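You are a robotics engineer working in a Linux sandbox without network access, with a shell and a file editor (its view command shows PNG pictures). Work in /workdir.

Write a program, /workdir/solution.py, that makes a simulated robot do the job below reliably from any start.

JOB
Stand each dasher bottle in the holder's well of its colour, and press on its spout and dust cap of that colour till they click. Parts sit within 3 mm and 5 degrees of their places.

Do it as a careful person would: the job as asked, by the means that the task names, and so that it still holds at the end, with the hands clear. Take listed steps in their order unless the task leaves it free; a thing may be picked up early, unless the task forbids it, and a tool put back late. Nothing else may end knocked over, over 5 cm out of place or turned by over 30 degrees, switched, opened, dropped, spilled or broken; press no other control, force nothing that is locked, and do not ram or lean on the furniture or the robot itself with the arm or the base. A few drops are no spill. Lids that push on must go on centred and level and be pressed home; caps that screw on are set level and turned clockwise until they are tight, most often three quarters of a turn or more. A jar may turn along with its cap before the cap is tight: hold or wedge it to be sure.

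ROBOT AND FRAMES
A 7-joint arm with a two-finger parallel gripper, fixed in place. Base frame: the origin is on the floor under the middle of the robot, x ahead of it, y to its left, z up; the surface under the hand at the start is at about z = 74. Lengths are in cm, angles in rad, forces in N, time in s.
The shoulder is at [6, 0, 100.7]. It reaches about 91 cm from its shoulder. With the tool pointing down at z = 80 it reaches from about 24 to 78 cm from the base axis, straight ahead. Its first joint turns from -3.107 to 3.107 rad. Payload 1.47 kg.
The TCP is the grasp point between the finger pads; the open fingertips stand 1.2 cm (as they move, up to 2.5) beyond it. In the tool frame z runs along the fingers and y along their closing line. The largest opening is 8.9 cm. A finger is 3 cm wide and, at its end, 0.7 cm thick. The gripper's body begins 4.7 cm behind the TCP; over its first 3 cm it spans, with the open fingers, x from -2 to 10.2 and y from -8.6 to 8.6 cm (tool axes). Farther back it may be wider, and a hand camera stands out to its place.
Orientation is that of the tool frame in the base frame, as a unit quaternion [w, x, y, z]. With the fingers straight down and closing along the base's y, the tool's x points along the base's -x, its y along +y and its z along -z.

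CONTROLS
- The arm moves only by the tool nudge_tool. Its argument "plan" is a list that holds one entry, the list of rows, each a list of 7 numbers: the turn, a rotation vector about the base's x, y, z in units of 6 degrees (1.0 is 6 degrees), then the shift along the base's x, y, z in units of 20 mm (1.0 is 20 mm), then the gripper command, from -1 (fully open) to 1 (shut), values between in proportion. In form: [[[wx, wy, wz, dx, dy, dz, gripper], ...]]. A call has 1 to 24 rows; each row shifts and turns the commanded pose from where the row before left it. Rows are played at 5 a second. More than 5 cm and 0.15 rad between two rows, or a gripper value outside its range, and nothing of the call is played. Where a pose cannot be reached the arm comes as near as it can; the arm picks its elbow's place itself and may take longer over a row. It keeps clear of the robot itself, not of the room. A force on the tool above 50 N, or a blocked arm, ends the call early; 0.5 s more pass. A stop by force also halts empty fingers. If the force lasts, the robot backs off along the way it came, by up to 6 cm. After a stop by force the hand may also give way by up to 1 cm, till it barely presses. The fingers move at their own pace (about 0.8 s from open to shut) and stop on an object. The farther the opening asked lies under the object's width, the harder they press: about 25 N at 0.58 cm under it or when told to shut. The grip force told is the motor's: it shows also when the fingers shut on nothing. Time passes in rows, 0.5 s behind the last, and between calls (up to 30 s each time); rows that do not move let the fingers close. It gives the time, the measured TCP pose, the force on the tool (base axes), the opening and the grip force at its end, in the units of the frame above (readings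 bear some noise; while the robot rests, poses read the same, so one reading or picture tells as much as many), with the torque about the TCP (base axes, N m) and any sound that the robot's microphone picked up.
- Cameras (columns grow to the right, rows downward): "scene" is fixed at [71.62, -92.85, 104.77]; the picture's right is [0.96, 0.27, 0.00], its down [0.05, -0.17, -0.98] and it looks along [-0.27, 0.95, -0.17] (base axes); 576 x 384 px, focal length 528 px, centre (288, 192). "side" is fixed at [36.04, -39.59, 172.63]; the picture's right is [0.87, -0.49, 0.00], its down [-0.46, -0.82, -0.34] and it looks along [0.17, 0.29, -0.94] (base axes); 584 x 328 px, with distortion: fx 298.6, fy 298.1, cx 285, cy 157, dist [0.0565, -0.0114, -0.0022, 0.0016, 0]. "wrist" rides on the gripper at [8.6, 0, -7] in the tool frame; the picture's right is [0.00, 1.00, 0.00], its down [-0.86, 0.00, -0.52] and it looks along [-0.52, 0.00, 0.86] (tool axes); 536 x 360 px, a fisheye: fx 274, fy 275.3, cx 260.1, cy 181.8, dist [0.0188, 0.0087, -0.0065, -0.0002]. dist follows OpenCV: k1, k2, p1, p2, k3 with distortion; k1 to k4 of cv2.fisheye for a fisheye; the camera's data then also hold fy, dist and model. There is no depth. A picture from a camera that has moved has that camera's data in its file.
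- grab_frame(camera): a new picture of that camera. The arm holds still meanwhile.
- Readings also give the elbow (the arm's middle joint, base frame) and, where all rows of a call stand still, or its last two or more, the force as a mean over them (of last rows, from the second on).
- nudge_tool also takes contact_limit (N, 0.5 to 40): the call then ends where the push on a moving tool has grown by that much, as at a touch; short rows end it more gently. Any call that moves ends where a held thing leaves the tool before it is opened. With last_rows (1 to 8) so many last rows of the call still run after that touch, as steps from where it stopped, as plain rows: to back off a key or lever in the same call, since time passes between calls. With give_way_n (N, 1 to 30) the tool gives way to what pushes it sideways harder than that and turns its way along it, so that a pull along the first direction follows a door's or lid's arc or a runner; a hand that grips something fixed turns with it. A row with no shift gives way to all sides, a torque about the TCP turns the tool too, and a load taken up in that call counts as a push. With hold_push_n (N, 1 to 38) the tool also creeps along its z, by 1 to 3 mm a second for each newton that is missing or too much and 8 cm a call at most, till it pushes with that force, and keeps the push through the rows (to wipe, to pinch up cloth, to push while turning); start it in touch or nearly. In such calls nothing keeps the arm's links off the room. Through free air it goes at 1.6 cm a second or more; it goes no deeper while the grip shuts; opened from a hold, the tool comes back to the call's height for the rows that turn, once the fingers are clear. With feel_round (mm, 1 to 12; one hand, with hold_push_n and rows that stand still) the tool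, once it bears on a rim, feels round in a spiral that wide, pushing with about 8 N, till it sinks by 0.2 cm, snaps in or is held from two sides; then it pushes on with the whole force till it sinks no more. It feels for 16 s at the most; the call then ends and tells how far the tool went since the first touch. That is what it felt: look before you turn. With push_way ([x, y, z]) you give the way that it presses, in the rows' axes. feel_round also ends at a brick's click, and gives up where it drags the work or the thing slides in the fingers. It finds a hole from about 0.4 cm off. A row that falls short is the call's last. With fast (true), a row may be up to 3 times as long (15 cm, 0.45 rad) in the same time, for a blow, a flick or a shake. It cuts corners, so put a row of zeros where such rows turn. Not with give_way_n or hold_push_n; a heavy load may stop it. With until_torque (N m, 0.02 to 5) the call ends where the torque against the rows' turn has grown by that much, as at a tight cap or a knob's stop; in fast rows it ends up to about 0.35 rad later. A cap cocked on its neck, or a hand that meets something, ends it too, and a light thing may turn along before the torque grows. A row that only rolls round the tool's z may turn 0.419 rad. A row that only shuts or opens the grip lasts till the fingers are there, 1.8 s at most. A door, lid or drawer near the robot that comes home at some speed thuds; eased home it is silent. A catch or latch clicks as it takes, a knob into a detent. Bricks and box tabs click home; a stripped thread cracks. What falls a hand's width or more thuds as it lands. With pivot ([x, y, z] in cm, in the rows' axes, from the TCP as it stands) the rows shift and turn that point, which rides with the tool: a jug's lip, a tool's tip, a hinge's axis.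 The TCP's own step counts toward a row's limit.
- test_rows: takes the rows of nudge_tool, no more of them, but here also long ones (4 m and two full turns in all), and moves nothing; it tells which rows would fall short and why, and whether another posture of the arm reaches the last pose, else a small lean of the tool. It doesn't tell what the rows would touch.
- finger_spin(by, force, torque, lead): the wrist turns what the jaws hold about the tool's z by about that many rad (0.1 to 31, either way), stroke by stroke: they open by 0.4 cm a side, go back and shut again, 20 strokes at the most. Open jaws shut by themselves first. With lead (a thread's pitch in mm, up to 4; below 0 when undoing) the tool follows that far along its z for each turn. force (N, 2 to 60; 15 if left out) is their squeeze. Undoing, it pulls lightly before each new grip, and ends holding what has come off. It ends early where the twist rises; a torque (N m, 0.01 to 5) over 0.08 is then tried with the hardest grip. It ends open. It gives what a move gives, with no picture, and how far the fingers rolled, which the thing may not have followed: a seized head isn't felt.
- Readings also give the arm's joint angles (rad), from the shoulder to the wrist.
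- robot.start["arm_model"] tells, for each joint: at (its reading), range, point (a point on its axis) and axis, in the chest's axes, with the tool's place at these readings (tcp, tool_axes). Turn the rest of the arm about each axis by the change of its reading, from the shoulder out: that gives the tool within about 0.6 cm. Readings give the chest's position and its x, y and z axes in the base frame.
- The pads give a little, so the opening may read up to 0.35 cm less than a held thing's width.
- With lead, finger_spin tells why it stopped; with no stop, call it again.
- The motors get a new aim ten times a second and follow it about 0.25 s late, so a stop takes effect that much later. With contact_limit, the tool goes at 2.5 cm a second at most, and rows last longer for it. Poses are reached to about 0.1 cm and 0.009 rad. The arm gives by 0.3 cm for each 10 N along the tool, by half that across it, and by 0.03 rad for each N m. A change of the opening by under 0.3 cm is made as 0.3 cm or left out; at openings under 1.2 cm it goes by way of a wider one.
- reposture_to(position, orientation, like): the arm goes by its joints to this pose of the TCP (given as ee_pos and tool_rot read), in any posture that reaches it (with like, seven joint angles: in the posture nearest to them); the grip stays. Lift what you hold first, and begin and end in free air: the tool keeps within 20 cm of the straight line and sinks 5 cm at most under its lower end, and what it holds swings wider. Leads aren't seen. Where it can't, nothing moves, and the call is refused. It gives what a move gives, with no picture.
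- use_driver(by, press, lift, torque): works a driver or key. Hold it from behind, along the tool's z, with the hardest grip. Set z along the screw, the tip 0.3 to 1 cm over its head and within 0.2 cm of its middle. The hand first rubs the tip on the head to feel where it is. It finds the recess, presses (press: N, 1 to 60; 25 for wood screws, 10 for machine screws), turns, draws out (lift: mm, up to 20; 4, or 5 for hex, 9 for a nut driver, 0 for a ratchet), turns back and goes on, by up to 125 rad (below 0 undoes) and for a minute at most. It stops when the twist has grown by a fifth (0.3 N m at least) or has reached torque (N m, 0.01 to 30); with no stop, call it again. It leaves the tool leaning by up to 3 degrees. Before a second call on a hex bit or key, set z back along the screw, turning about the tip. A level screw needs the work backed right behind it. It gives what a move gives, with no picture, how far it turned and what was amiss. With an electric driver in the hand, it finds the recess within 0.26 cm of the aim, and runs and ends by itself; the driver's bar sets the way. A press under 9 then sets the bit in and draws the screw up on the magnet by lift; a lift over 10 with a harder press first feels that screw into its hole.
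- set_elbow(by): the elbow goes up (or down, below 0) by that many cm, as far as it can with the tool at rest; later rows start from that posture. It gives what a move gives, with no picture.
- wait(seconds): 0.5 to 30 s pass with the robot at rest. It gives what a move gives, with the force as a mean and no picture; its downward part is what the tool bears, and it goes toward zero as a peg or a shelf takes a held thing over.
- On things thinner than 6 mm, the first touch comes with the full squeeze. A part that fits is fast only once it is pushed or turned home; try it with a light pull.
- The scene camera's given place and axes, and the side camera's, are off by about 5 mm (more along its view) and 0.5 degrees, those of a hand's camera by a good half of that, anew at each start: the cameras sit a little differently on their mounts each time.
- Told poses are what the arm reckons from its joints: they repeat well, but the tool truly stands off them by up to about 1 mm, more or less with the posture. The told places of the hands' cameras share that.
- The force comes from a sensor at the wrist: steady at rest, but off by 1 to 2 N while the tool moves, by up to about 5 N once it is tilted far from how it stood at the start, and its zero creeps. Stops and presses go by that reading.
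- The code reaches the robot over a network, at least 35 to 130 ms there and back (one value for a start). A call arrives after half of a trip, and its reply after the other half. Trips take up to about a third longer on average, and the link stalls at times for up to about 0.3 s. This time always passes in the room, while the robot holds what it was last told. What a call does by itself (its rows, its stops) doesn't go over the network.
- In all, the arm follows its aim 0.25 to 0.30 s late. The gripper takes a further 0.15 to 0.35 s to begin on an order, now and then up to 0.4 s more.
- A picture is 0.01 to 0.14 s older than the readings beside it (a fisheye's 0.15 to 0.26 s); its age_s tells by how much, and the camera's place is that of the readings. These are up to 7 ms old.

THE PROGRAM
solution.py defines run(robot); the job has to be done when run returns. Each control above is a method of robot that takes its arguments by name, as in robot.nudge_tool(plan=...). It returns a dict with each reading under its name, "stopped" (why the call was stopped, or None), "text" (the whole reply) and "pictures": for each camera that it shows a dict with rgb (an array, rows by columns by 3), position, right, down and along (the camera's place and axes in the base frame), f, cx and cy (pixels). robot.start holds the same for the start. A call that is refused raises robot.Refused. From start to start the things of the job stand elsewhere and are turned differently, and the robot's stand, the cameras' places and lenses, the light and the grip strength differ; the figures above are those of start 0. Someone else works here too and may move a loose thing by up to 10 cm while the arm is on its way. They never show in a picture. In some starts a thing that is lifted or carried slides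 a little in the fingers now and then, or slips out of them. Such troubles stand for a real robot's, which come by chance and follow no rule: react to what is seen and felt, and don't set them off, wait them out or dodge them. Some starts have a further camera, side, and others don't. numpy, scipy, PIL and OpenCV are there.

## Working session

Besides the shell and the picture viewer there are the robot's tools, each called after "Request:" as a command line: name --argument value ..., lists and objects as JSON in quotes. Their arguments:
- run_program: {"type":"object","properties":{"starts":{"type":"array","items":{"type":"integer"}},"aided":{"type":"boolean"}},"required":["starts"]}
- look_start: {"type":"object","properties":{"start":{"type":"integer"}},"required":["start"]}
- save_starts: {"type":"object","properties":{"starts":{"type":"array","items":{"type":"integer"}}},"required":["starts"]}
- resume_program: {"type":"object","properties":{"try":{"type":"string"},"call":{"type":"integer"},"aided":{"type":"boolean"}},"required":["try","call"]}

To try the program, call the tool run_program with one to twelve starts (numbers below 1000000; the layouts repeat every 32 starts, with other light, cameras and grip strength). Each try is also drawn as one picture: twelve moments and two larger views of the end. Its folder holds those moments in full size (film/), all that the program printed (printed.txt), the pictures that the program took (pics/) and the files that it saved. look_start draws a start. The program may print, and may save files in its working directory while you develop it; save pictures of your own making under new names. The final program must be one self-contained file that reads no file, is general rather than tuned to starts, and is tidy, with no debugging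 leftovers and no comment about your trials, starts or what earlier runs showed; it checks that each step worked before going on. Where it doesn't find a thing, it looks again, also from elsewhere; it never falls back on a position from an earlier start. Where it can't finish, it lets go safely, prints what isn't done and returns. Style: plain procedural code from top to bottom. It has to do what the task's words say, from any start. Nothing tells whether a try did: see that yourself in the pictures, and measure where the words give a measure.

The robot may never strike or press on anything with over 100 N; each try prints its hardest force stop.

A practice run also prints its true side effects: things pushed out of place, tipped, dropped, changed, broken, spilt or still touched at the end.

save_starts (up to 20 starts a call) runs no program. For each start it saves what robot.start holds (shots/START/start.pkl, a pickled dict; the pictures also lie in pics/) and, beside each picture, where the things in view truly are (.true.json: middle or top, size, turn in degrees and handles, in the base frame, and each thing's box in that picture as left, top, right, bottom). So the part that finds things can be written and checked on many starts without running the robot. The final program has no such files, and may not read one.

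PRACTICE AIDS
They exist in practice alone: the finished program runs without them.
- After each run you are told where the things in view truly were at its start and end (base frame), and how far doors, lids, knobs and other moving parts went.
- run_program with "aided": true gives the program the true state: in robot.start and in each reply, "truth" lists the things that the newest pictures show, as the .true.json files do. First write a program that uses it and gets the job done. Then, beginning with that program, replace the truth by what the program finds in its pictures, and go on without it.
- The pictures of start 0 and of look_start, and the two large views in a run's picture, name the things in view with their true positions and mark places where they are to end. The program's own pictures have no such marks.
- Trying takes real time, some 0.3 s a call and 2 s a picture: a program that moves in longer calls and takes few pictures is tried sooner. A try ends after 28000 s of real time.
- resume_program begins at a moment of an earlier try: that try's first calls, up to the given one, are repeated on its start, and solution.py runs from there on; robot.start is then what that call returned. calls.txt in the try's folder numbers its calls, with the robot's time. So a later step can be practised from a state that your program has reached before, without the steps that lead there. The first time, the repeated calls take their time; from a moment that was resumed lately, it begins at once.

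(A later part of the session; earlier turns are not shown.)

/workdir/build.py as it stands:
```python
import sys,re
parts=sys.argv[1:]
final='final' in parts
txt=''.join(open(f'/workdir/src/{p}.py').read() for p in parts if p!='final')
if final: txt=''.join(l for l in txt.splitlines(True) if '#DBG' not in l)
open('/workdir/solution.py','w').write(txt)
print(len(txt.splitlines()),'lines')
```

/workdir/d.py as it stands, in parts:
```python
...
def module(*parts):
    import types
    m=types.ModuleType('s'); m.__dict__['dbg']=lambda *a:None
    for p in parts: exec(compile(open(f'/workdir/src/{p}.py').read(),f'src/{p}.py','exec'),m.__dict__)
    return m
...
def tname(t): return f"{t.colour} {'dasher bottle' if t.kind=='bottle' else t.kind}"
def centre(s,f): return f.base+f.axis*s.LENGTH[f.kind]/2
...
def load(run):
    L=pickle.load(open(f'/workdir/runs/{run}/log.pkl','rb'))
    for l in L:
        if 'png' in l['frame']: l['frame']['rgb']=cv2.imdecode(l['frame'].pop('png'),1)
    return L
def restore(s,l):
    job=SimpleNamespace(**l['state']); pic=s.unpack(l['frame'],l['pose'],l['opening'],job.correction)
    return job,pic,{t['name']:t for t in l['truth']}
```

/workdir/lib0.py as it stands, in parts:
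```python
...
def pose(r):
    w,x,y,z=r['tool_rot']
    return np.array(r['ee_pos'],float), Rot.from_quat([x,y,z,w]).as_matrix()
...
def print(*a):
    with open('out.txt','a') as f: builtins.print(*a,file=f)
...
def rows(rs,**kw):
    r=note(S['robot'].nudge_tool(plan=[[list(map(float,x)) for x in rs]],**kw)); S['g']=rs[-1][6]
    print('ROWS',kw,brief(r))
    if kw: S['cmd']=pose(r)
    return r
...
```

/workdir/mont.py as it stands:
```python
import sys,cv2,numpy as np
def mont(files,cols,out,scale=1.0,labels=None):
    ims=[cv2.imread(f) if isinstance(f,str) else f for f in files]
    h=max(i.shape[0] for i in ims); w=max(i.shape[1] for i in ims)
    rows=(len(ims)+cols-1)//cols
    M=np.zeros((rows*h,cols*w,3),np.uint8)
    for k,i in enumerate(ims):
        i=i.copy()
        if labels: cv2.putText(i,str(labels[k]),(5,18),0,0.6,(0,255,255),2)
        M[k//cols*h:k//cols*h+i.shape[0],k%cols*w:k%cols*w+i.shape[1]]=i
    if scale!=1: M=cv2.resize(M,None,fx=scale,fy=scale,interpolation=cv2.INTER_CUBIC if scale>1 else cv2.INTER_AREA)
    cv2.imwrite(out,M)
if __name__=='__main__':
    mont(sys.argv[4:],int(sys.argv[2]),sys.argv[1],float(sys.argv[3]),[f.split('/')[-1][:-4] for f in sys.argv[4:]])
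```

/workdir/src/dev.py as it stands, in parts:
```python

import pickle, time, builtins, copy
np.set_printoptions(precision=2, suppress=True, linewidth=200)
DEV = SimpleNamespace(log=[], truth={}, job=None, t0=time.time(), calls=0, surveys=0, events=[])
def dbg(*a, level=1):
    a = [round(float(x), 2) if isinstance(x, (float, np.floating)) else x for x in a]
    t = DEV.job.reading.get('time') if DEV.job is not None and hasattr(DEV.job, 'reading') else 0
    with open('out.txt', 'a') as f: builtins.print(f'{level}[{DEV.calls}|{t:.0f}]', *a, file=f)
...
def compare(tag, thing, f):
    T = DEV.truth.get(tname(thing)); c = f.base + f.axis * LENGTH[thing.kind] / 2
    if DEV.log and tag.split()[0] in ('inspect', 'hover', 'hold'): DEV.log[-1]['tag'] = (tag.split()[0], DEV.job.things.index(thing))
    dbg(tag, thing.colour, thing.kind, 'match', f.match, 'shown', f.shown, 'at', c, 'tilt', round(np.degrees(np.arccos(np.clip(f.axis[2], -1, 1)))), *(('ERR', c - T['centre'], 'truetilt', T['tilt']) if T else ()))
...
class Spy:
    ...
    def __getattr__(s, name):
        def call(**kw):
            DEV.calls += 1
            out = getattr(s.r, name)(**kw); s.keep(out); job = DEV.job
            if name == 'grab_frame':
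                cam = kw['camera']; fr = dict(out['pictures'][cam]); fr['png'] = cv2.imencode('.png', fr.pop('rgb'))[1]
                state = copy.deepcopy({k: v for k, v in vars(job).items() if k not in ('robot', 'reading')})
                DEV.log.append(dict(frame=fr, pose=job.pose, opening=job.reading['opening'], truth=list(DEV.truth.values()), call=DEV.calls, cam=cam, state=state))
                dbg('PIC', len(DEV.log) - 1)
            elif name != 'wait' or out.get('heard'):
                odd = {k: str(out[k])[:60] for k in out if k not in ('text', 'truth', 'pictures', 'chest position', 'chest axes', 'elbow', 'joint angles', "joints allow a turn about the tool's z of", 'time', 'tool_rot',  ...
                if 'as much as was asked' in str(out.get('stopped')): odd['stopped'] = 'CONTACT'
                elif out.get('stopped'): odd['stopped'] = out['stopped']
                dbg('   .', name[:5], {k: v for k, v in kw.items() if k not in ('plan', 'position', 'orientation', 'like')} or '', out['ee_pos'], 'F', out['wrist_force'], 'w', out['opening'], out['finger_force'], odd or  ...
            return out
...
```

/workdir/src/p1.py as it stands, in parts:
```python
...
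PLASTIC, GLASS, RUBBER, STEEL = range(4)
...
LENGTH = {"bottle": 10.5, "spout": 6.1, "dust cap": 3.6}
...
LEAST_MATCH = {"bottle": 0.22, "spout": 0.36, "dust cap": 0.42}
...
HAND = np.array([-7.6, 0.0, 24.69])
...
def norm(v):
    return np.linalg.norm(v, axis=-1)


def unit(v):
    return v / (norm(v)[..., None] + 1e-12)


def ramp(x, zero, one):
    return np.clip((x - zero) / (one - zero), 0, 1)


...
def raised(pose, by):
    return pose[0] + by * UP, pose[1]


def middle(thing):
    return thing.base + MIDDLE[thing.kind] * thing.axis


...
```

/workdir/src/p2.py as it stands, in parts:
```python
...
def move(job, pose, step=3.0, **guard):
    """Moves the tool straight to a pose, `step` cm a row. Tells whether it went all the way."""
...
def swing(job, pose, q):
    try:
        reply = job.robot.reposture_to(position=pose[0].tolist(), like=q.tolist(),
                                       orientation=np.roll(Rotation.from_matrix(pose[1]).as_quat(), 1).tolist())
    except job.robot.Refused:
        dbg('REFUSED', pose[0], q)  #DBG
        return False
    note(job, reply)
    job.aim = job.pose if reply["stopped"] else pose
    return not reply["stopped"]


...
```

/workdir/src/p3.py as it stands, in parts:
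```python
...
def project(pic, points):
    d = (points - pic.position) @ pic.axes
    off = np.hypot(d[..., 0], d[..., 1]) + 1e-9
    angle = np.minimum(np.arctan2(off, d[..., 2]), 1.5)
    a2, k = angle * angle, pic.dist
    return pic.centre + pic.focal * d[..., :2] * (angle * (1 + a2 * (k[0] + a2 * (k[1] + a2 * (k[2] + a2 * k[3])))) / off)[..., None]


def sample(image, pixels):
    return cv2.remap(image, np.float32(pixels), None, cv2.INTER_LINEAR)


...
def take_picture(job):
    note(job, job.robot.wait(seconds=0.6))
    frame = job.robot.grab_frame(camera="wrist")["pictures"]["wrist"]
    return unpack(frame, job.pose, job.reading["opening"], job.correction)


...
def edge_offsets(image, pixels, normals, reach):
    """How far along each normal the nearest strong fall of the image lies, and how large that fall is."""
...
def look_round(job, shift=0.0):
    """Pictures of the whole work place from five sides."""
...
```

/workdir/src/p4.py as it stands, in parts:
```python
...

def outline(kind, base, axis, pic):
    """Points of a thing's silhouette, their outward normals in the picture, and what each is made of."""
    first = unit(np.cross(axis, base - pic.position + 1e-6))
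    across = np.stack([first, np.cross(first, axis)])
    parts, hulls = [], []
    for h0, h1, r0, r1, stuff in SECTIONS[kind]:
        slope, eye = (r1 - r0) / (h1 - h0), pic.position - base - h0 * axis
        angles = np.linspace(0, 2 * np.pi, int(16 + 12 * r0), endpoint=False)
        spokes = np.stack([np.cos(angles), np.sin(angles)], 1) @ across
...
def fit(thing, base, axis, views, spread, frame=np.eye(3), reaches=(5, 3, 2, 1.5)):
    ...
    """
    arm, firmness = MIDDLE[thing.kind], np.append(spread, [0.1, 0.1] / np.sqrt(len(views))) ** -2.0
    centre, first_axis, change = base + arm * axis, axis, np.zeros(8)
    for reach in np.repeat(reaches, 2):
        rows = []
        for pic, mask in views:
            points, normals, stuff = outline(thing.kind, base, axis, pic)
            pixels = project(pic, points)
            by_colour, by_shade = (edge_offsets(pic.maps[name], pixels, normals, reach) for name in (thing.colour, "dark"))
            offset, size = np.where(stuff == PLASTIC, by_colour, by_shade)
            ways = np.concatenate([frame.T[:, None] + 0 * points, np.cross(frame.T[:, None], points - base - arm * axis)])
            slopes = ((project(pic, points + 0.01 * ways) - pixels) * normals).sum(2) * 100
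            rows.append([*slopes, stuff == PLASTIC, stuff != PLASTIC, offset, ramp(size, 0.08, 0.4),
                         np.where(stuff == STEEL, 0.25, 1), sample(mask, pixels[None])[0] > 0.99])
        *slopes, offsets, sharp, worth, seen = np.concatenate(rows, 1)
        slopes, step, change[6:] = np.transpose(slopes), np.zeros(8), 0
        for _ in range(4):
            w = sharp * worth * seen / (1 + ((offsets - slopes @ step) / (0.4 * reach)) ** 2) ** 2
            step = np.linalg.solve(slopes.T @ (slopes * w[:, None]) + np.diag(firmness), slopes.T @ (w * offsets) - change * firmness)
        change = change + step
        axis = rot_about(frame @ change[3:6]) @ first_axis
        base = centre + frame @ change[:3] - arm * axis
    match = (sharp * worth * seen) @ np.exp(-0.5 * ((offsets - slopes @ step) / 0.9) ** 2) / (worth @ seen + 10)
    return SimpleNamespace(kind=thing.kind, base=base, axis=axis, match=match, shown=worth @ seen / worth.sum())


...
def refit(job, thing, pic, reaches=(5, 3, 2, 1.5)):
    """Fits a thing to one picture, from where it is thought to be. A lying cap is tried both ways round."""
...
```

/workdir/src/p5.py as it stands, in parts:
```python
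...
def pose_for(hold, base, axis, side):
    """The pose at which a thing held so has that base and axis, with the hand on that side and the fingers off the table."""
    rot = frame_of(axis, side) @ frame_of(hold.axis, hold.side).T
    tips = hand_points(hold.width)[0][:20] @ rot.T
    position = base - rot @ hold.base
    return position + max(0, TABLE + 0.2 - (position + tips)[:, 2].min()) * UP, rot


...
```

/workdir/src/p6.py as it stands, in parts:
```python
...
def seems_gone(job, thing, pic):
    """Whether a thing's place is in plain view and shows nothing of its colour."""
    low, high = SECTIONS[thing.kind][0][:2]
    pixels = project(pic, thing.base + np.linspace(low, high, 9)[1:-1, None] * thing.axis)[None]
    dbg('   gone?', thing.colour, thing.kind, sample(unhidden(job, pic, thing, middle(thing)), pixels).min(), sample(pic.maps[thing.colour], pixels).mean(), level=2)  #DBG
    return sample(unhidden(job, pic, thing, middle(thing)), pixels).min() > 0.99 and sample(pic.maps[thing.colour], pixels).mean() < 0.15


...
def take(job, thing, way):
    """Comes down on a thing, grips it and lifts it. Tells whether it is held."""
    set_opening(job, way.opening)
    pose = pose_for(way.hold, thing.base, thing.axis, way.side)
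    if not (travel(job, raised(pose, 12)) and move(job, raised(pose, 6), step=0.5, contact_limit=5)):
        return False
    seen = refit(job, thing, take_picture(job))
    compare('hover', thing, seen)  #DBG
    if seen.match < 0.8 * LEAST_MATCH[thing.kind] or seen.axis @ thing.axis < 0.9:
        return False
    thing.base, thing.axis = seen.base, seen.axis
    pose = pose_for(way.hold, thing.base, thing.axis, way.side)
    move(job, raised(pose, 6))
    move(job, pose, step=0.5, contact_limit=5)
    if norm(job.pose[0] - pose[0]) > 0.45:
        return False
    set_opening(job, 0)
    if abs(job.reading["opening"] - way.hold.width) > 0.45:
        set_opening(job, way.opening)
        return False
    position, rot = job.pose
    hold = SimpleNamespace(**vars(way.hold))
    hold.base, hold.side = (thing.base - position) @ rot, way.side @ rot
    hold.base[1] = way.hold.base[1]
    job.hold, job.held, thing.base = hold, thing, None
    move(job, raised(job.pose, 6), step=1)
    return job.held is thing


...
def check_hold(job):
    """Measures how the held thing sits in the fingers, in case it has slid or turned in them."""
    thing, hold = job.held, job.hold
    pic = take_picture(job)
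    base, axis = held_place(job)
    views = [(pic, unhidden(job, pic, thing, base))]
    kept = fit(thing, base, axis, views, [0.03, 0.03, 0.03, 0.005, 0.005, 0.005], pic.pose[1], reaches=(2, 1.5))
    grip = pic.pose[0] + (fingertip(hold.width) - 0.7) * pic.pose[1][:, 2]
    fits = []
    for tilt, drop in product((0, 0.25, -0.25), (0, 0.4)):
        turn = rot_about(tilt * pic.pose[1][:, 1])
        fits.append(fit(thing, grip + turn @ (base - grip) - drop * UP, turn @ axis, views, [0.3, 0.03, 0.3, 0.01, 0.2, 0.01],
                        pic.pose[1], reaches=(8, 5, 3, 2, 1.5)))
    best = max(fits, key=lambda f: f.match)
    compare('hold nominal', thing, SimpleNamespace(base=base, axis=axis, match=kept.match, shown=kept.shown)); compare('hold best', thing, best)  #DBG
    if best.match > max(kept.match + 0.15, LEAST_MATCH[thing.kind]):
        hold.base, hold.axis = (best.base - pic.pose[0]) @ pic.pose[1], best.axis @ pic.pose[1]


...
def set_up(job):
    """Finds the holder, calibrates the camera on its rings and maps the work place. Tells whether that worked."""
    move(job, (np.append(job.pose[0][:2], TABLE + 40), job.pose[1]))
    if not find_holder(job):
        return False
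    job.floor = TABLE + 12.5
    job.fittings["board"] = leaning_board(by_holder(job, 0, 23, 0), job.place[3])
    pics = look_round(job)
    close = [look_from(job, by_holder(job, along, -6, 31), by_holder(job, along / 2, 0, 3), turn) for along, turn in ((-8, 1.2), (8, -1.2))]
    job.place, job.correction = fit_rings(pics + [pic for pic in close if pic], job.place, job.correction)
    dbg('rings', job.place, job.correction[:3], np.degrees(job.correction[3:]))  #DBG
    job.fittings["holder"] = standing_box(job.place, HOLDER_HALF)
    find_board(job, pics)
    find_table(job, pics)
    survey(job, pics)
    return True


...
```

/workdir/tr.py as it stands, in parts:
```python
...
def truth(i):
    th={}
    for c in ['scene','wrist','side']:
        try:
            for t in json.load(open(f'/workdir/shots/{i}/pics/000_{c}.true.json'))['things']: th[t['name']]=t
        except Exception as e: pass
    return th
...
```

View /workdir/v/b0.png

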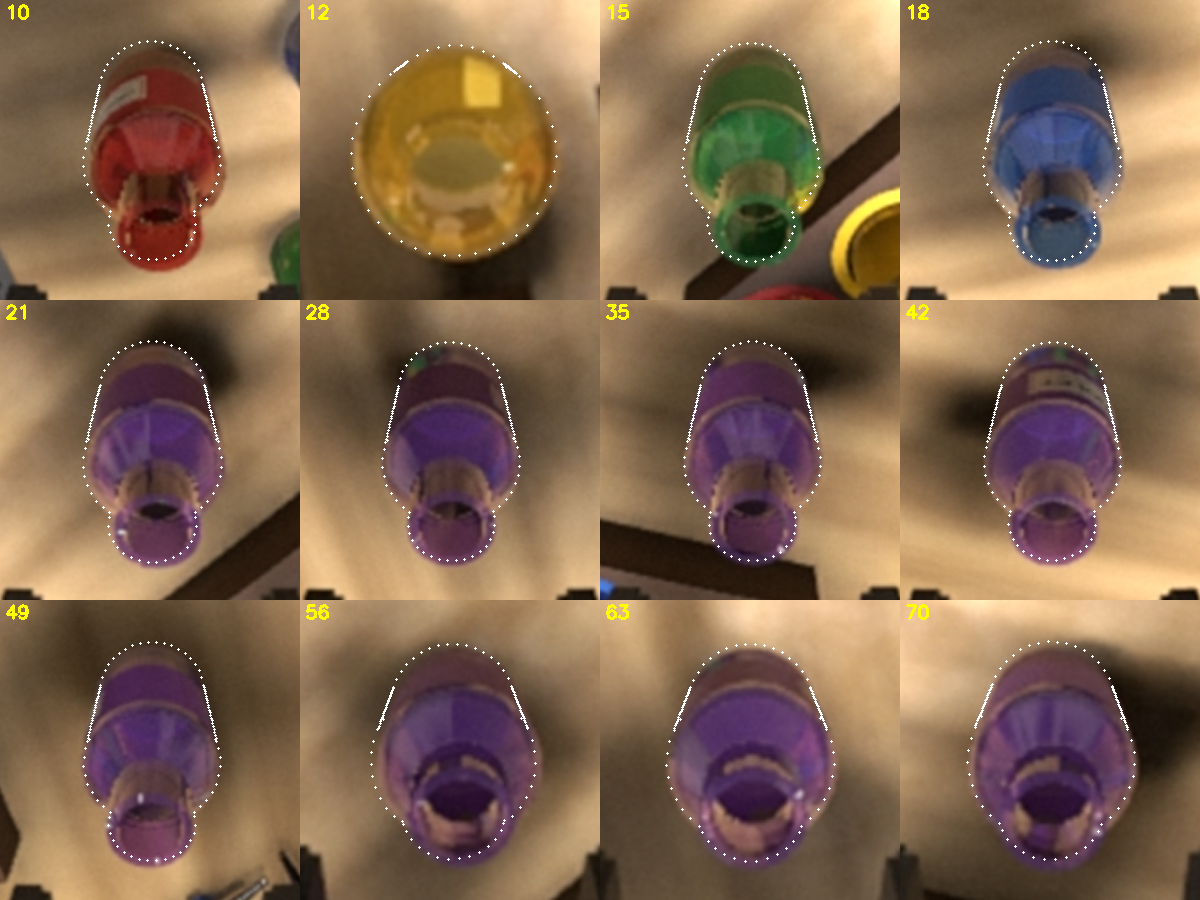

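View /workdir/v/b1.png

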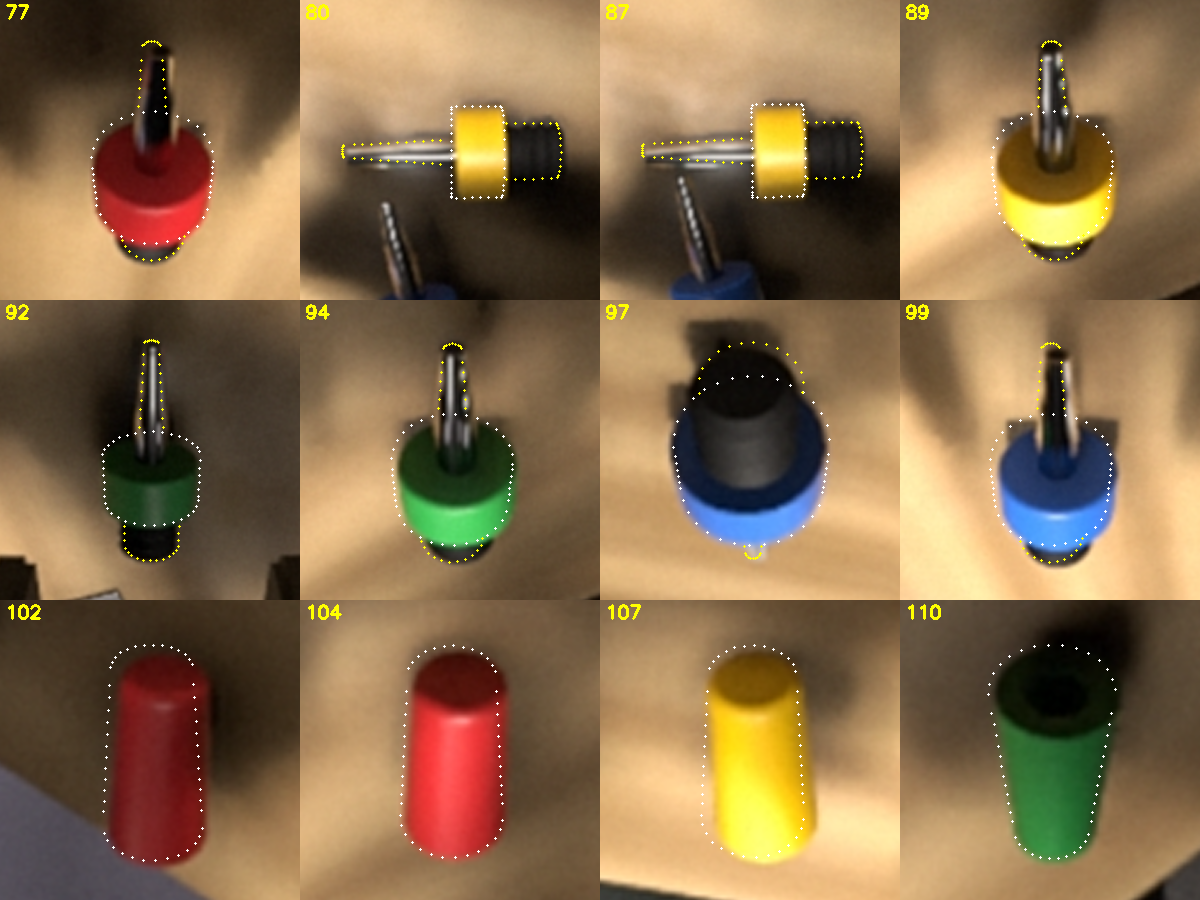

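```bash
cd /workdir && python3 - <<'E'
p=open('src/p4.py').read()
old=p[p.index("            by_colour, by_shade = "):p.index("        *slopes, offsets, sharp")]
new='''            by_colour, by_shade = (edge_offsets(pic.maps[name], pixels, normals, reach) for name in (thing.colour, "dark"))
            coloured = (stuff == PLASTIC) | ((stuff == GLASS) & (by_colour[1] * GK > by_shade[1]))
            offset, size = np.where(coloured, by_colour, by_shade)
            ways = np.concatenate([frame.T[:, None] + 0 * points, np.cross(frame.T[:, None], points - base - arm * axis)])
            slopes = ((project(pic, points + 0.01 * ways) - pixels) * normals).sum(2) * 100
            rows.append([*slopes, coloured, ~coloured, offset, ramp(size, 0.08, 0.4), np.where(stuff == STEEL, 0.25, 1),
                         np.hypot(0.85, TK * pic.focal[0] / norm(points - pic.position)), sample(mask, pixels[None])[0] > 0.99])
'''
p=p.replace(old,new).replace("*slopes, offsets, sharp, worth, seen =","*slopes, offsets, sharp, worth, slack, seen =").replace("(offsets - slopes @ step) / 0.9)","(offsets - slopes @ step) / slack)")
p=p.replace("def outline(","GK, TK = 1.0, 0.05\ndef outline(")
open('src/p4.py','w').write(p)
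E
cat > b2.py <<'E'
from d import *
s=module('p1','p2','p3','p4','p5')
L=load(sys.argv[1]); rng=np.random.default_rng(0)
data=[(k,l['tag'],)+restore(s,l) for k,l in enumerate(L) if 'tag' in l and l['tag'][0] in('hover','inspect') and l['tag'][1]<5]
for gk,tk in((0,0.035),(0,0.07),(0.6,0.05),(1,0.05),(2,0.05),(2,.08),(100,0.05)):
    s.GK,s.TK=gk,tk
    for tag in('inspect','hover'):
        M=[];E=[];W=[]
        for k,tg,job,pic,T in data:
            if tg[0]!=tag: continue
            th=job.things[tg[1]]; f=s.refit(job,th,pic); M.append(f.match); E.append(np.linalg.norm((centre(s,f)-T[tname(th)]['centre'])[:2]))
            b=th.base.copy()
            for d in([1.5,0,0],[0,-1.5,0]):
                th.base=b+d; f=s.refit(job,th,pic); W.append(f.match)
            th.base=b
        print(gk,tk,tag,'match',np.sort(M)[[0,1,len(M)//2,-1]],'err',np.mean(E).round(2),np.max(E).round(2),'wrong',np.sort(W)[[len(W)//2,-2,-1]])
E
python3 b2.py 010_start0
```

```text
0 0.035 inspect match [0.58 0.67 0.7  0.77] err 0.14 0.32 wrong [0.58 0.72 0.77]
0 0.035 hover match [0.05 0.12 0.16 0.47] err 0.14 0.22 wrong [0.06 0.12 0.13]
0 0.07 inspect match [0.6  0.7  0.72 0.8 ] err 0.14 0.32 wrong [0.6  0.73 0.8 ]
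0 0.07 hover match [0.06 0.13 0.17 0.5 ] err 0.14 0.22 wrong [0.07 0.13 0.15]
0.6 0.05 inspect match [0.47 0.54 0.59 0.72] err 0.16 0.29 wrong [0.27 0.67 0.71]
0.6 0.05 hover match [0.18 0.19 0.35 0.59] err 0.12 0.28 wrong [0.11 0.32 0.39]
1 0.05 inspect match [0.38 0.39 0.5  0.57] err 0.28 0.65 wrong [0.27 0.36 0.5 ]
1 0.05 hover match [0.18 0.21 0.34 0.59] err 0.14 0.43 wrong [0.12 0.32 0.39]
2 0.05 inspect match [0.33 0.39 0.43 0.5 ] err 0.33 0.42 wrong [0.29 0.44 0.49]
2 0.05 hover match [0.18 0.21 0.32 0.59] err 0.14 0.44 wrong [0.11 0.32 0.39]
2 0.08 inspect match [0.38 0.44 0.47 0.55] err 0.33 0.42 wrong [0.31 0.49 0.53]
2 0.08 hover match [0.21 0.22 0.36 0.65] err 0.14 0.44 wrong [0.13 0.35 0.43]
100 0.05 inspect match [0.31 0.33 0.37 0.44] err 0.3 0.44 wrong [0.28 0.37 0.49]
100 0.05 hover match [0.19 0.2  0.3  0.59] err 0.17 0.43 wrong [0.11 0.32 0.39]
```

```bash
cd /workdir && python3 - <<'E'
p=open('src/p4.py').read()
p=p.replace("GK, TK = 1.0, 0.05\n","").replace("            coloured = (stuff == PLASTIC) | ((stuff == GLASS) & (by_colour[1] * GK > by_shade[1]))\n","            coloured = stuff == PLASTIC\n").replace("TK *","0.05 *")
open('src/p4.py','w').write(p)
p=open('src/p6.py').read()
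old=p[p.index("    seen = refit(job, thing, take_picture(job))"):p.index("    pose = pose_for(way.hold, thing.base, thing.axis, way.side)\n    move(job, raised(pose, 6))")]
new='''    pic = take_picture(job)
    seen = refit(job, thing, pic)
    compare('hover', thing, seen)  #DBG
    if seen.match > 0.8 * LEAST_MATCH[thing.kind] and seen.axis @ thing.axis > 0.9:
        trust = 0.5 + 0.5 * ramp(norm(middle(seen) - middle(thing)), 0.4, 0.8)
        thing.base, thing.axis = thing.base + trust * (seen.base - thing.base), unit(thing.axis + trust * (seen.axis - thing.axis))
    elif thing.kind != "bottle" or seems_gone(job, thing, pic):
        return False
'''
p=p.replace(old,new)
p=p.replace("    if best.match > max(kept.match + 0.15, LEAST_MATCH[thing.kind]):\n","    if best.match > max(kept.match + 0.15, LEAST_MATCH[thing.kind]) and norm(best.base - base) > 0.7:\n")
p=p.replace("        look_round(job)\n    left","        move(job, raised(job.pose, 8))\n    left")
open('src/p6.py','w').write(p)
p=open('src/p2.py').read()
p=p.replace("    except job.robot.Refused:\n        dbg('REFUSED', pose[0], q)  #DBG","    except job.robot.Refused:\n        dbg('REFUSED', np.array(job.reading['joint angles']), '->', q, str(sys.exc_info()[1])[:200], level=0)  #DBG")
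open('src/p2.py','w').write(p)
p=open('src/dev.py').read()
p=p.replace("import pickle, time,","import sys, pickle, time,")
p=p.replace("            if name == 'grab_frame':\n","""            if job and job.held and 'ee_pos' in out and 'truth' in out and tname(job.held) in [t['name'] for t in out['truth']]:
                R = Rotation.from_quat(np.roll(out['tool_rot'], -1)).as_matrix(); T = DEV.truth[tname(job.held)]
                rel = (np.array(T['centre']) - out['ee_pos']) @ R - (job.hold.base + job.hold.axis * LENGTH[job.held.kind] / 2)
                dt = T['tilt'] - np.degrees(np.arccos(np.clip((R @ job.hold.axis)[2], -1, 1)))
                last = getattr(job.hold, 'rel', (0 * rel, 0))
                if norm(rel - last[0]) > 0.25 or abs(dt - last[1]) > 5: dbg('IN HAND', tname(job.held), 'offset(tool)', rel, 'dtilt', round(dt), 'z', out['ee_pos'][2], name, level=0); job.hold.rel = (rel, dt)
            if name == 'grab_frame':
""")
open('src/dev.py','w').write(p)
E
python3 build.py p1 p2 p3 p4 p5 p6 dev && python3 -c "import solution"
```

```text
1201 lines
```

Request:
run_program --starts '[1,3,4,10,17,32]' --aided true

```text
start 1: the program ran to its end; ended at 1463 s after 869 calls; force stops 0; side effects: none; picture: runs/011_start1/film.png
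truly, at the start (base frame, cm): red dasher bottle middle [51.7, 43.4, 79.2], turned 126.0 degrees; yellow dasher bottle middle [38.7, 62.5, 79.2], turned 54.0 degrees; green dasher bottle middle [56.4, 30.3, 79.2], turned -66.0 degrees; blue dasher bottle middle [61.7, 39.2, 79.2], turned -16.0 degrees; purple dasher bottle middle [36.4, 21.0, 79.2], turned -74.0 degrees; red spout middle [43.9, 58.9, 75.3], turned 136.0 degrees; red dust cap middle [42.7, 48.7, 74.8], turned -152.0 degrees; yellow spout middle [52.8, 25.0, 75.3], turned -77.0 degrees; yellow dust cap middle [17.1, 42.5, 74.8], turned -81.0 degrees; green spout middle [36.5, 54.7, 75.3], turned 54.0 degrees; green dust cap middle [26.2, 33.1, 74.8], turned 179.0 degrees; blue spout middle [47.3, 53.0, 75.3], turned 178.0 degrees; blue dust cap middle [44.3, 17.7, 74.8], turned -138.0 degrees; purple spout middle [44.5, 36.0, 78.1], turned -169.0 degrees; purple dust cap middle [22.0, 47.6, 74.8], turned 24.0 degrees; spout block middle [32.7, 34.8, 75.3], turned -45.0 degrees
truly, at the end (base frame, cm): red dasher bottle middle [29.6, 51.0, 80.2], turned 156.0 degrees; yellow dasher bottle middle [34.4, 46.3, 80.2], turned 54.0 degrees; green dasher bottle middle [39.4, 41.4, 80.2], turned -51.0 degrees; blue dasher bottle middle [44.1, 36.5, 80.2], turned -1.0 degrees; purple dasher bottle middle [48.9, 31.8, 80.2], turned -58.0 degrees; red spout middle [29.6, 51.0, 86.9], turned -5.0 degrees; red dust cap middle [29.6, 51.0, 88.6], turned -128.0 degrees; yellow spout middle [34.4, 46.3, 86.9], turned -4.0 degrees; yellow dust cap middle [34.4, 46.3, 88.6], turned 9.0 degrees; green spout middle [56.7, 21.9, 75.3], turned -112.0 degrees; green dust cap middle [26.2, 33.1, 74.8], turned 179.0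 degrees; blue spout middle [44.1, 36.5, 86.9], turned -38.0 degrees; blue dust cap middle [44.1, 36.5, 88.6], turned -143.0 degrees; purple spout middle [48.9, 31.8, 86.9], turned -78.0 degrees; purple dust cap middle [48.9, 31.8, 88.6], turned -112.0 degrees; spout block middle [32.7, 34.8, 75.3], turned -45.0 degrees
Not done: green spout, green dust cap

start 3: the program ran to its end; ended at 1285 s after 752 calls; force stops 0; side effects: none; picture: runs/011_start3/film.png
truly, at the start (base frame, cm): red dasher bottle middle [43.9, 54.5, 79.2], turned 66.0 degrees; yellow dasher bottle middle [29.5, 42.6, 79.2], turned -4.0 degrees; green dasher bottle middle [55.5, 52.0, 79.2], turned 90.0 degrees; blue dasher bottle middle [40.7, 18.6, 79.2], turned 39.0 degrees; purple dasher bottle middle [44.9, 47.4, 79.2], turned -7.0 degrees; red spout middle [35.2, 54.5, 75.3], turned -48.0 degrees; red dust cap middle [57.0, 45.4, 74.8], turned -43.0 degrees; yellow spout middle [30.5, 20.8, 75.3], turned -112.0 degrees; yellow dust cap middle [52.8, 21.4, 74.8], turned -1.0 degrees; green spout middle [41.9, 36.6, 78.1], turned 106.0 degrees; green dust cap middle [68.7, 23.2, 74.8], turned 84.0 degrees; blue spout middle [27.7, 50.9, 75.3], turned -171.0 degrees; blue dust cap middle [67.8, 47.1, 74.8], turned -171.0 degrees; purple spout middle [37.5, 44.4, 75.3], turned 92.0 degrees; purple dust cap middle [31.9, 29.7, 74.8], turned -160.0 degrees
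truly, at the end (base frame, cm): red dasher bottle middle [35.0, 37.0, 80.2], turned 53.0 degrees; yellow dasher bottle middle [41.7, 37.1, 80.2], turned -19.0 degrees; green dasher bottle middle [48.5, 36.9, 80.2], turned 76.0 degrees; blue dasher bottle middle [55.3, 37.1, 80.2], turned 39.0 degrees; purple dasher bottle middle [62.1, 37.1, 80.2], turned -36.0 degrees; red spout middle [35.0, 37.0, 86.9], turned 127.0 degrees; red dust cap middle [35.0, 37.0, 88.6], turned 98.0 degrees; yellow spout middle [30.8, 21.6, 75.3], turned -112.0 degrees; yellow dust cap middle [52.8, 21.4, 74.8], turned -1.0 degrees; green spout middle [48.5, 36.9, 86.9], turned -149.0 degrees; green dust cap middle [48.5, 36.9, 88.6], turned 143.0 degrees; blue spout middle [55.3, 37.1, 86.9], turned -49.0 degrees; blue dust cap middle [55.3, 37.1, 88.6], turned -82.0 degrees; purple spout middle [62.1, 37.1, 86.9], turned -125.0 degrees; purple dust cap middle [62.1, 37.1, 88.6], turned -97.0 degrees; spout block middle [48.5, 27.7, 75.3], turned 0.0 degrees
Not done: yellow spout, yellow dust cap

start 4: the program ran to its end; ended at 1013 s after 585 calls; force stops 0; side effects: none; picture: runs/011_start4/film.png
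truly, at the start (base frame, cm): red dasher bottle middle [62.9, 31.7, 79.2], turned 156.0 degrees; yellow dasher bottle middle [53.5, 53.1, 79.2], turned 44.0 degrees; green dasher bottle middle [60.7, 43.7, 79.2], turned -60.0 degrees; blue dasher bottle middle [49.8, 43.0, 79.2], turned -23.0 degrees; purple dasher bottle middle [46.3, 57.9, 79.2], turned 148.0 degrees; red spout middle [50.0, 15.4, 75.3], turned 173.0 degrees; red dust cap middle [45.7, 22.0, 74.8], turned 135.0 degrees; yellow spout middle [27.5, 29.1, 75.3], turned 121.0 degrees; yellow dust cap middle [42.9, 18.0, 74.8], turned -32.0 degrees; green spout middle [20.4, 46.6, 75.3], turned 170.0 degrees; green dust cap middle [16.6, 33.2, 74.8], turned 173.0 degrees; blue spout middle [37.7, 55.7, 75.3], turned -133.0 degrees; blue dust cap middle [54.0, 24.1, 74.8], turned -110.0 degrees; purple spout middle [24.5, 54.0, 75.3], turned 131.0 degrees; purple dust cap middle [20.2, 37.0, 75.8], turned -141.0 degrees; spout block middle [32.7, 34.8, 75.3], turned -45.0 degrees
truly, at the end (base frame, cm): red dasher bottle middle [29.6, 51.0, 80.2], turned -174.0 degrees; yellow dasher bottle middle [34.4, 46.2, 80.2], turned 30.0 degrees; green dasher bottle middle [39.3, 41.4, 80.2], turned -12.0 degrees; blue dasher bottle middle [44.1, 36.6, 80.2], turned -60.0 degrees; purple dasher bottle middle [48.8, 31.7, 80.2], turned 148.0 degrees; red spout middle [29.6, 51.0, 86.9], turned -23.0 degrees; red dust cap middle [29.6, 51.0, 88.6], turned 126.0 degrees; yellow spout middle [34.4, 46.2, 86.9], turned -22.0 degrees; yellow dust cap middle [34.4, 46.2, 88.6], turned -131.0 degrees; green spout middle [39.3, 41.4, 86.9], turned -23.0 degrees; green dust cap middle [39.3, 41.4, 88.6], turned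 -166.0 degrees; blue spout middle [44.1, 36.6, 86.9], turned -39.0 degrees; blue dust cap middle [44.1, 36.6, 88.6], turned -123.0 degrees; purple spout middle [48.8, 31.7, 86.9], turned -40.0 degrees; purple dust cap middle [48.8, 31.7, 88.6], turned -171.0 degrees; spout block middle [32.7, 34.8, 75.3], turned -45.0 degrees
All bottles stand in their wells with spouts and dust caps on.

start 10: the program ran to its end; ended at 1032 s after 597 calls; force stops 0; side effects: none; picture: runs/011_start10/film.png
truly, at the start (base frame, cm): red dasher bottle middle [42.6, 54.9, 79.2], turned -148.0 degrees; yellow dasher bottle middle [53.5, 45.5, 79.2], turned 173.0 degrees; green dasher bottle middle [50.8, 36.2, 79.2], turned -110.0 degrees; blue dasher bottle middle [47.5, 49.1, 79.2], turned -135.0 degrees; purple dasher bottle middle [61.0, 36.6, 79.2], turned -132.0 degrees; red spout middle [32.5, 54.5, 75.3], turned 135.0 degrees; red dust cap middle [56.8, 31.0, 74.8], turned -37.0 degrees; yellow spout middle [52.8, 6.8, 75.3], turned -113.0 degrees; yellow dust cap middle [45.1, 39.9, 74.8], turned -51.0 degrees; green spout middle [49.4, 24.8, 78.1], turned 23.0 degrees; green dust cap middle [62.8, 25.0, 74.8], turned 119.0 degrees; blue spout middle [17.0, 26.4, 75.3], turned -180.0 degrees; blue dust cap middle [25.1, 21.7, 74.8], turned -163.0 degrees; purple spout middle [36.8, 12.4, 75.3], turned 126.0 degrees; purple dust cap middle [58.3, 17.8, 74.8], turned 172.0 degrees; spout block middle [32.7, 27.7, 75.3], turned -45.0 degrees
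truly, at the end (base frame, cm): red dasher bottle middle [29.7, 44.0, 80.2], turned -148.0 degrees; yellow dasher bottle middle [34.5, 39.2, 80.2], turned -157.0 degrees; green dasher bottle middle [39.3, 34.4, 80.2], turned -109.0 degrees; blue dasher bottle middle [44.2, 29.5, 80.2], turned -165.0 degrees; purple dasher bottle middle [48.9, 24.8, 80.2], turned -147.0 degrees; red spout middle [29.7, 44.0, 86.9], turned 110.0 degrees; red dust cap middle [29.7, 44.0, 88.6], turned 115.0 degrees; yellow spout middle [34.5, 39.2, 86.9], turned -7.0 degrees; yellow dust cap middle [34.5, 39.2, 88.6], turned -126.0 degrees; green spout middle [39.3, 34.4, 86.9], turned 53.0 degrees; green dust cap middle [39.3, 34.4, 88.6], turned -48.0 degrees; blue spout middle [44.2, 29.5, 86.9], turned -97.0 degrees; blue dust cap middle [44.2, 29.5, 88.6], turned -83.0 degrees; purple spout middle [48.9, 24.8, 86.9], turned -76.0 degrees; purple dust cap middle [48.9, 24.8, 88.6], turned -24.0 degrees; spout block middle [32.7, 27.7, 75.3], turned -45.0 degrees
All bottles stand in their wells with spouts and dust caps on.

start 17: the program ran to its end; ended at 2623 s after 1680 calls; force stops 0; side effects: none; picture: runs/011_start17/film.png
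truly, at the start (base frame, cm): red dasher bottle middle [65.6, 43.6, 79.2], turned -112.0 degrees; yellow dasher bottle middle [41.1, 68.7, 79.2], turned -31.0 degrees; green dasher bottle middle [50.4, 26.2, 79.2], turned -126.0 degrees; blue dasher bottle middle [50.7, 50.8, 79.2], turned 154.0 degrees; purple dasher bottle middle [56.8, 54.9, 79.2], turned -113.0 degrees; red spout middle [34.4, 54.0, 78.1], turned 35.0 degrees; red dust cap middle [35.7, 30.2, 74.8], turned 177.0 degrees; yellow spout middle [22.0, 36.8, 75.3], turned 170.0 degrees; yellow dust cap middle [32.6, 67.2, 74.8], turned 173.0 degrees; green spout middle [43.1, 54.4, 75.3], turned 109.0 degrees; green dust cap middle [28.3, 34.0, 74.8], turned -141.0 degrees; blue spout middle [54.9, 33.4, 75.3], turned -86.0 degrees; blue dust cap middle [16.9, 46.7, 74.8], turned 155.0 degrees; purple spout middle [25.2, 63.4, 75.3], turned 89.0 degrees; purple dust cap middle [42.7, 27.5, 74.8], turned -61.0 degrees; spout block middle [32.7, 41.9, 75.3], turned -45.0 degrees
truly, at the end (base frame, cm): red dasher bottle middle [29.6, 58.1, 80.2], turned -65.0 degrees; yellow dasher bottle middle [34.5, 53.3, 80.2], turned -31.0 degrees; green dasher bottle middle [39.3, 48.5, 80.2], turned -97.0 degrees; blue dasher bottle middle [44.1, 43.7, 80.2], turned 169.0 degrees; purple dasher bottle middle [48.8, 38.8, 80.2], turned -136.0 degrees; red spout middle [29.6, 58.1, 86.9], turned 36.0 degrees; red dust cap middle [29.6, 58.1, 88.6], turned 143.0 degrees; yellow spout middle [34.5, 53.3, 86.9], turned -40.0 degrees; yellow dust cap middle [37.2, 64.1, 74.8], turned 85.0 degrees; green spout middle [39.3, 48.5, 86.9], turned -21.0 degrees; green dust cap middle [39.3, 48.5, 88.6], turned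 -158.0 degrees; blue spout middle [44.2, 34.9, 75.3], turned 27.0 degrees; blue dust cap middle [16.9, 46.7, 74.8], turned 155.0 degrees; purple spout middle [48.8, 38.8, 86.9], turned 163.0 degrees; purple dust cap middle [48.8, 38.8, 88.6], turned -23.0 degrees; spout block middle [32.6, 41.8, 75.3], turned -45.0 degrees
Not done: blue spout, yellow dust cap, blue dust cap

start 32: the program ran to its end; ended at 1089 s after 597 calls; force stops 0; side effects: none; picture: runs/011_start32/film.png
truly, at the start (base frame, cm): red dasher bottle middle [57.0, 20.8, 79.2], turned 177.0 degrees; yellow dasher bottle middle [35.8, 5.4, 79.2], turned 53.0 degrees; green dasher bottle middle [54.1, 10.1, 79.2], turned -30.0 degrees; blue dasher bottle middle [62.9, 15.6, 79.2], turned -136.0 degrees; purple dasher bottle middle [69.9, -1.0, 79.2], turned -55.0 degrees; red spout middle [54.5, -22.1, 75.3], turned -137.0 degrees; red dust cap middle [51.5, -26.7, 74.8], turned 88.0 degrees; yellow spout middle [81.7, -5.7, 75.3], turned -121.0 degrees; yellow dust cap middle [31.5, -1.1, 74.8], turned 70.0 degrees; green spout middle [67.6, -21.0, 75.3], turned -148.0 degrees; green dust cap middle [34.4, -7.7, 74.8], turned 170.0 degrees; blue spout middle [78.3, -8.8, 75.3], turned -8.0 degrees; blue dust cap middle [46.8, -22.3, 74.8], turned -58.0 degrees; purple spout middle [43.7, -15.1, 75.3], turned 154.0 degrees; purple dust cap middle [35.9, -13.7, 74.8], turned -78.0 degrees; spout block middle [46.8, -7.6, 75.3], turned -45.0 degrees
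truly, at the end (base frame, cm): red dasher bottle middle [43.8, 8.5, 80.2], turned 162.0 degrees; yellow dasher bottle middle [48.5, 3.8, 80.2], turned 54.0 degrees; green dasher bottle middle [53.4, -1.1, 80.2], turned -49.0 degrees; blue dasher bottle middle [58.3, -5.9, 80.2], turned -166.0 degrees; purple dasher bottle middle [63.1, -10.7, 80.2], turned -70.0 degrees; red spout middle [43.8, 8.5, 86.9], turned -83.0 degrees; red dust cap middle [43.8, 8.5, 88.6], turned 113.0 degrees; yellow spout middle [48.5, 3.8, 86.9], turned -147.0 degrees; yellow dust cap middle [48.5, 3.8, 88.6], turned 73.0 degrees; green spout middle [53.4, -1.1, 86.9], turned -67.0 degrees; green dust cap middle [53.4, -1.1, 88.6], turned 84.0 degrees; blue spout middle [58.3, -5.9, 86.9], turned 70.0 degrees; blue dust cap middle [58.3, -5.9, 88.6], turned 47.0 degrees; purple spout middle [63.1, -10.7, 86.9], turned -81.0 degrees; purple dust cap middle [63.1, -10.7, 88.6], turned -108.0 degrees; spout block middle [46.8, -7.6, 75.3], turned -45.0 degrees
All bottles stand in their wells with spouts and dust caps on.
```

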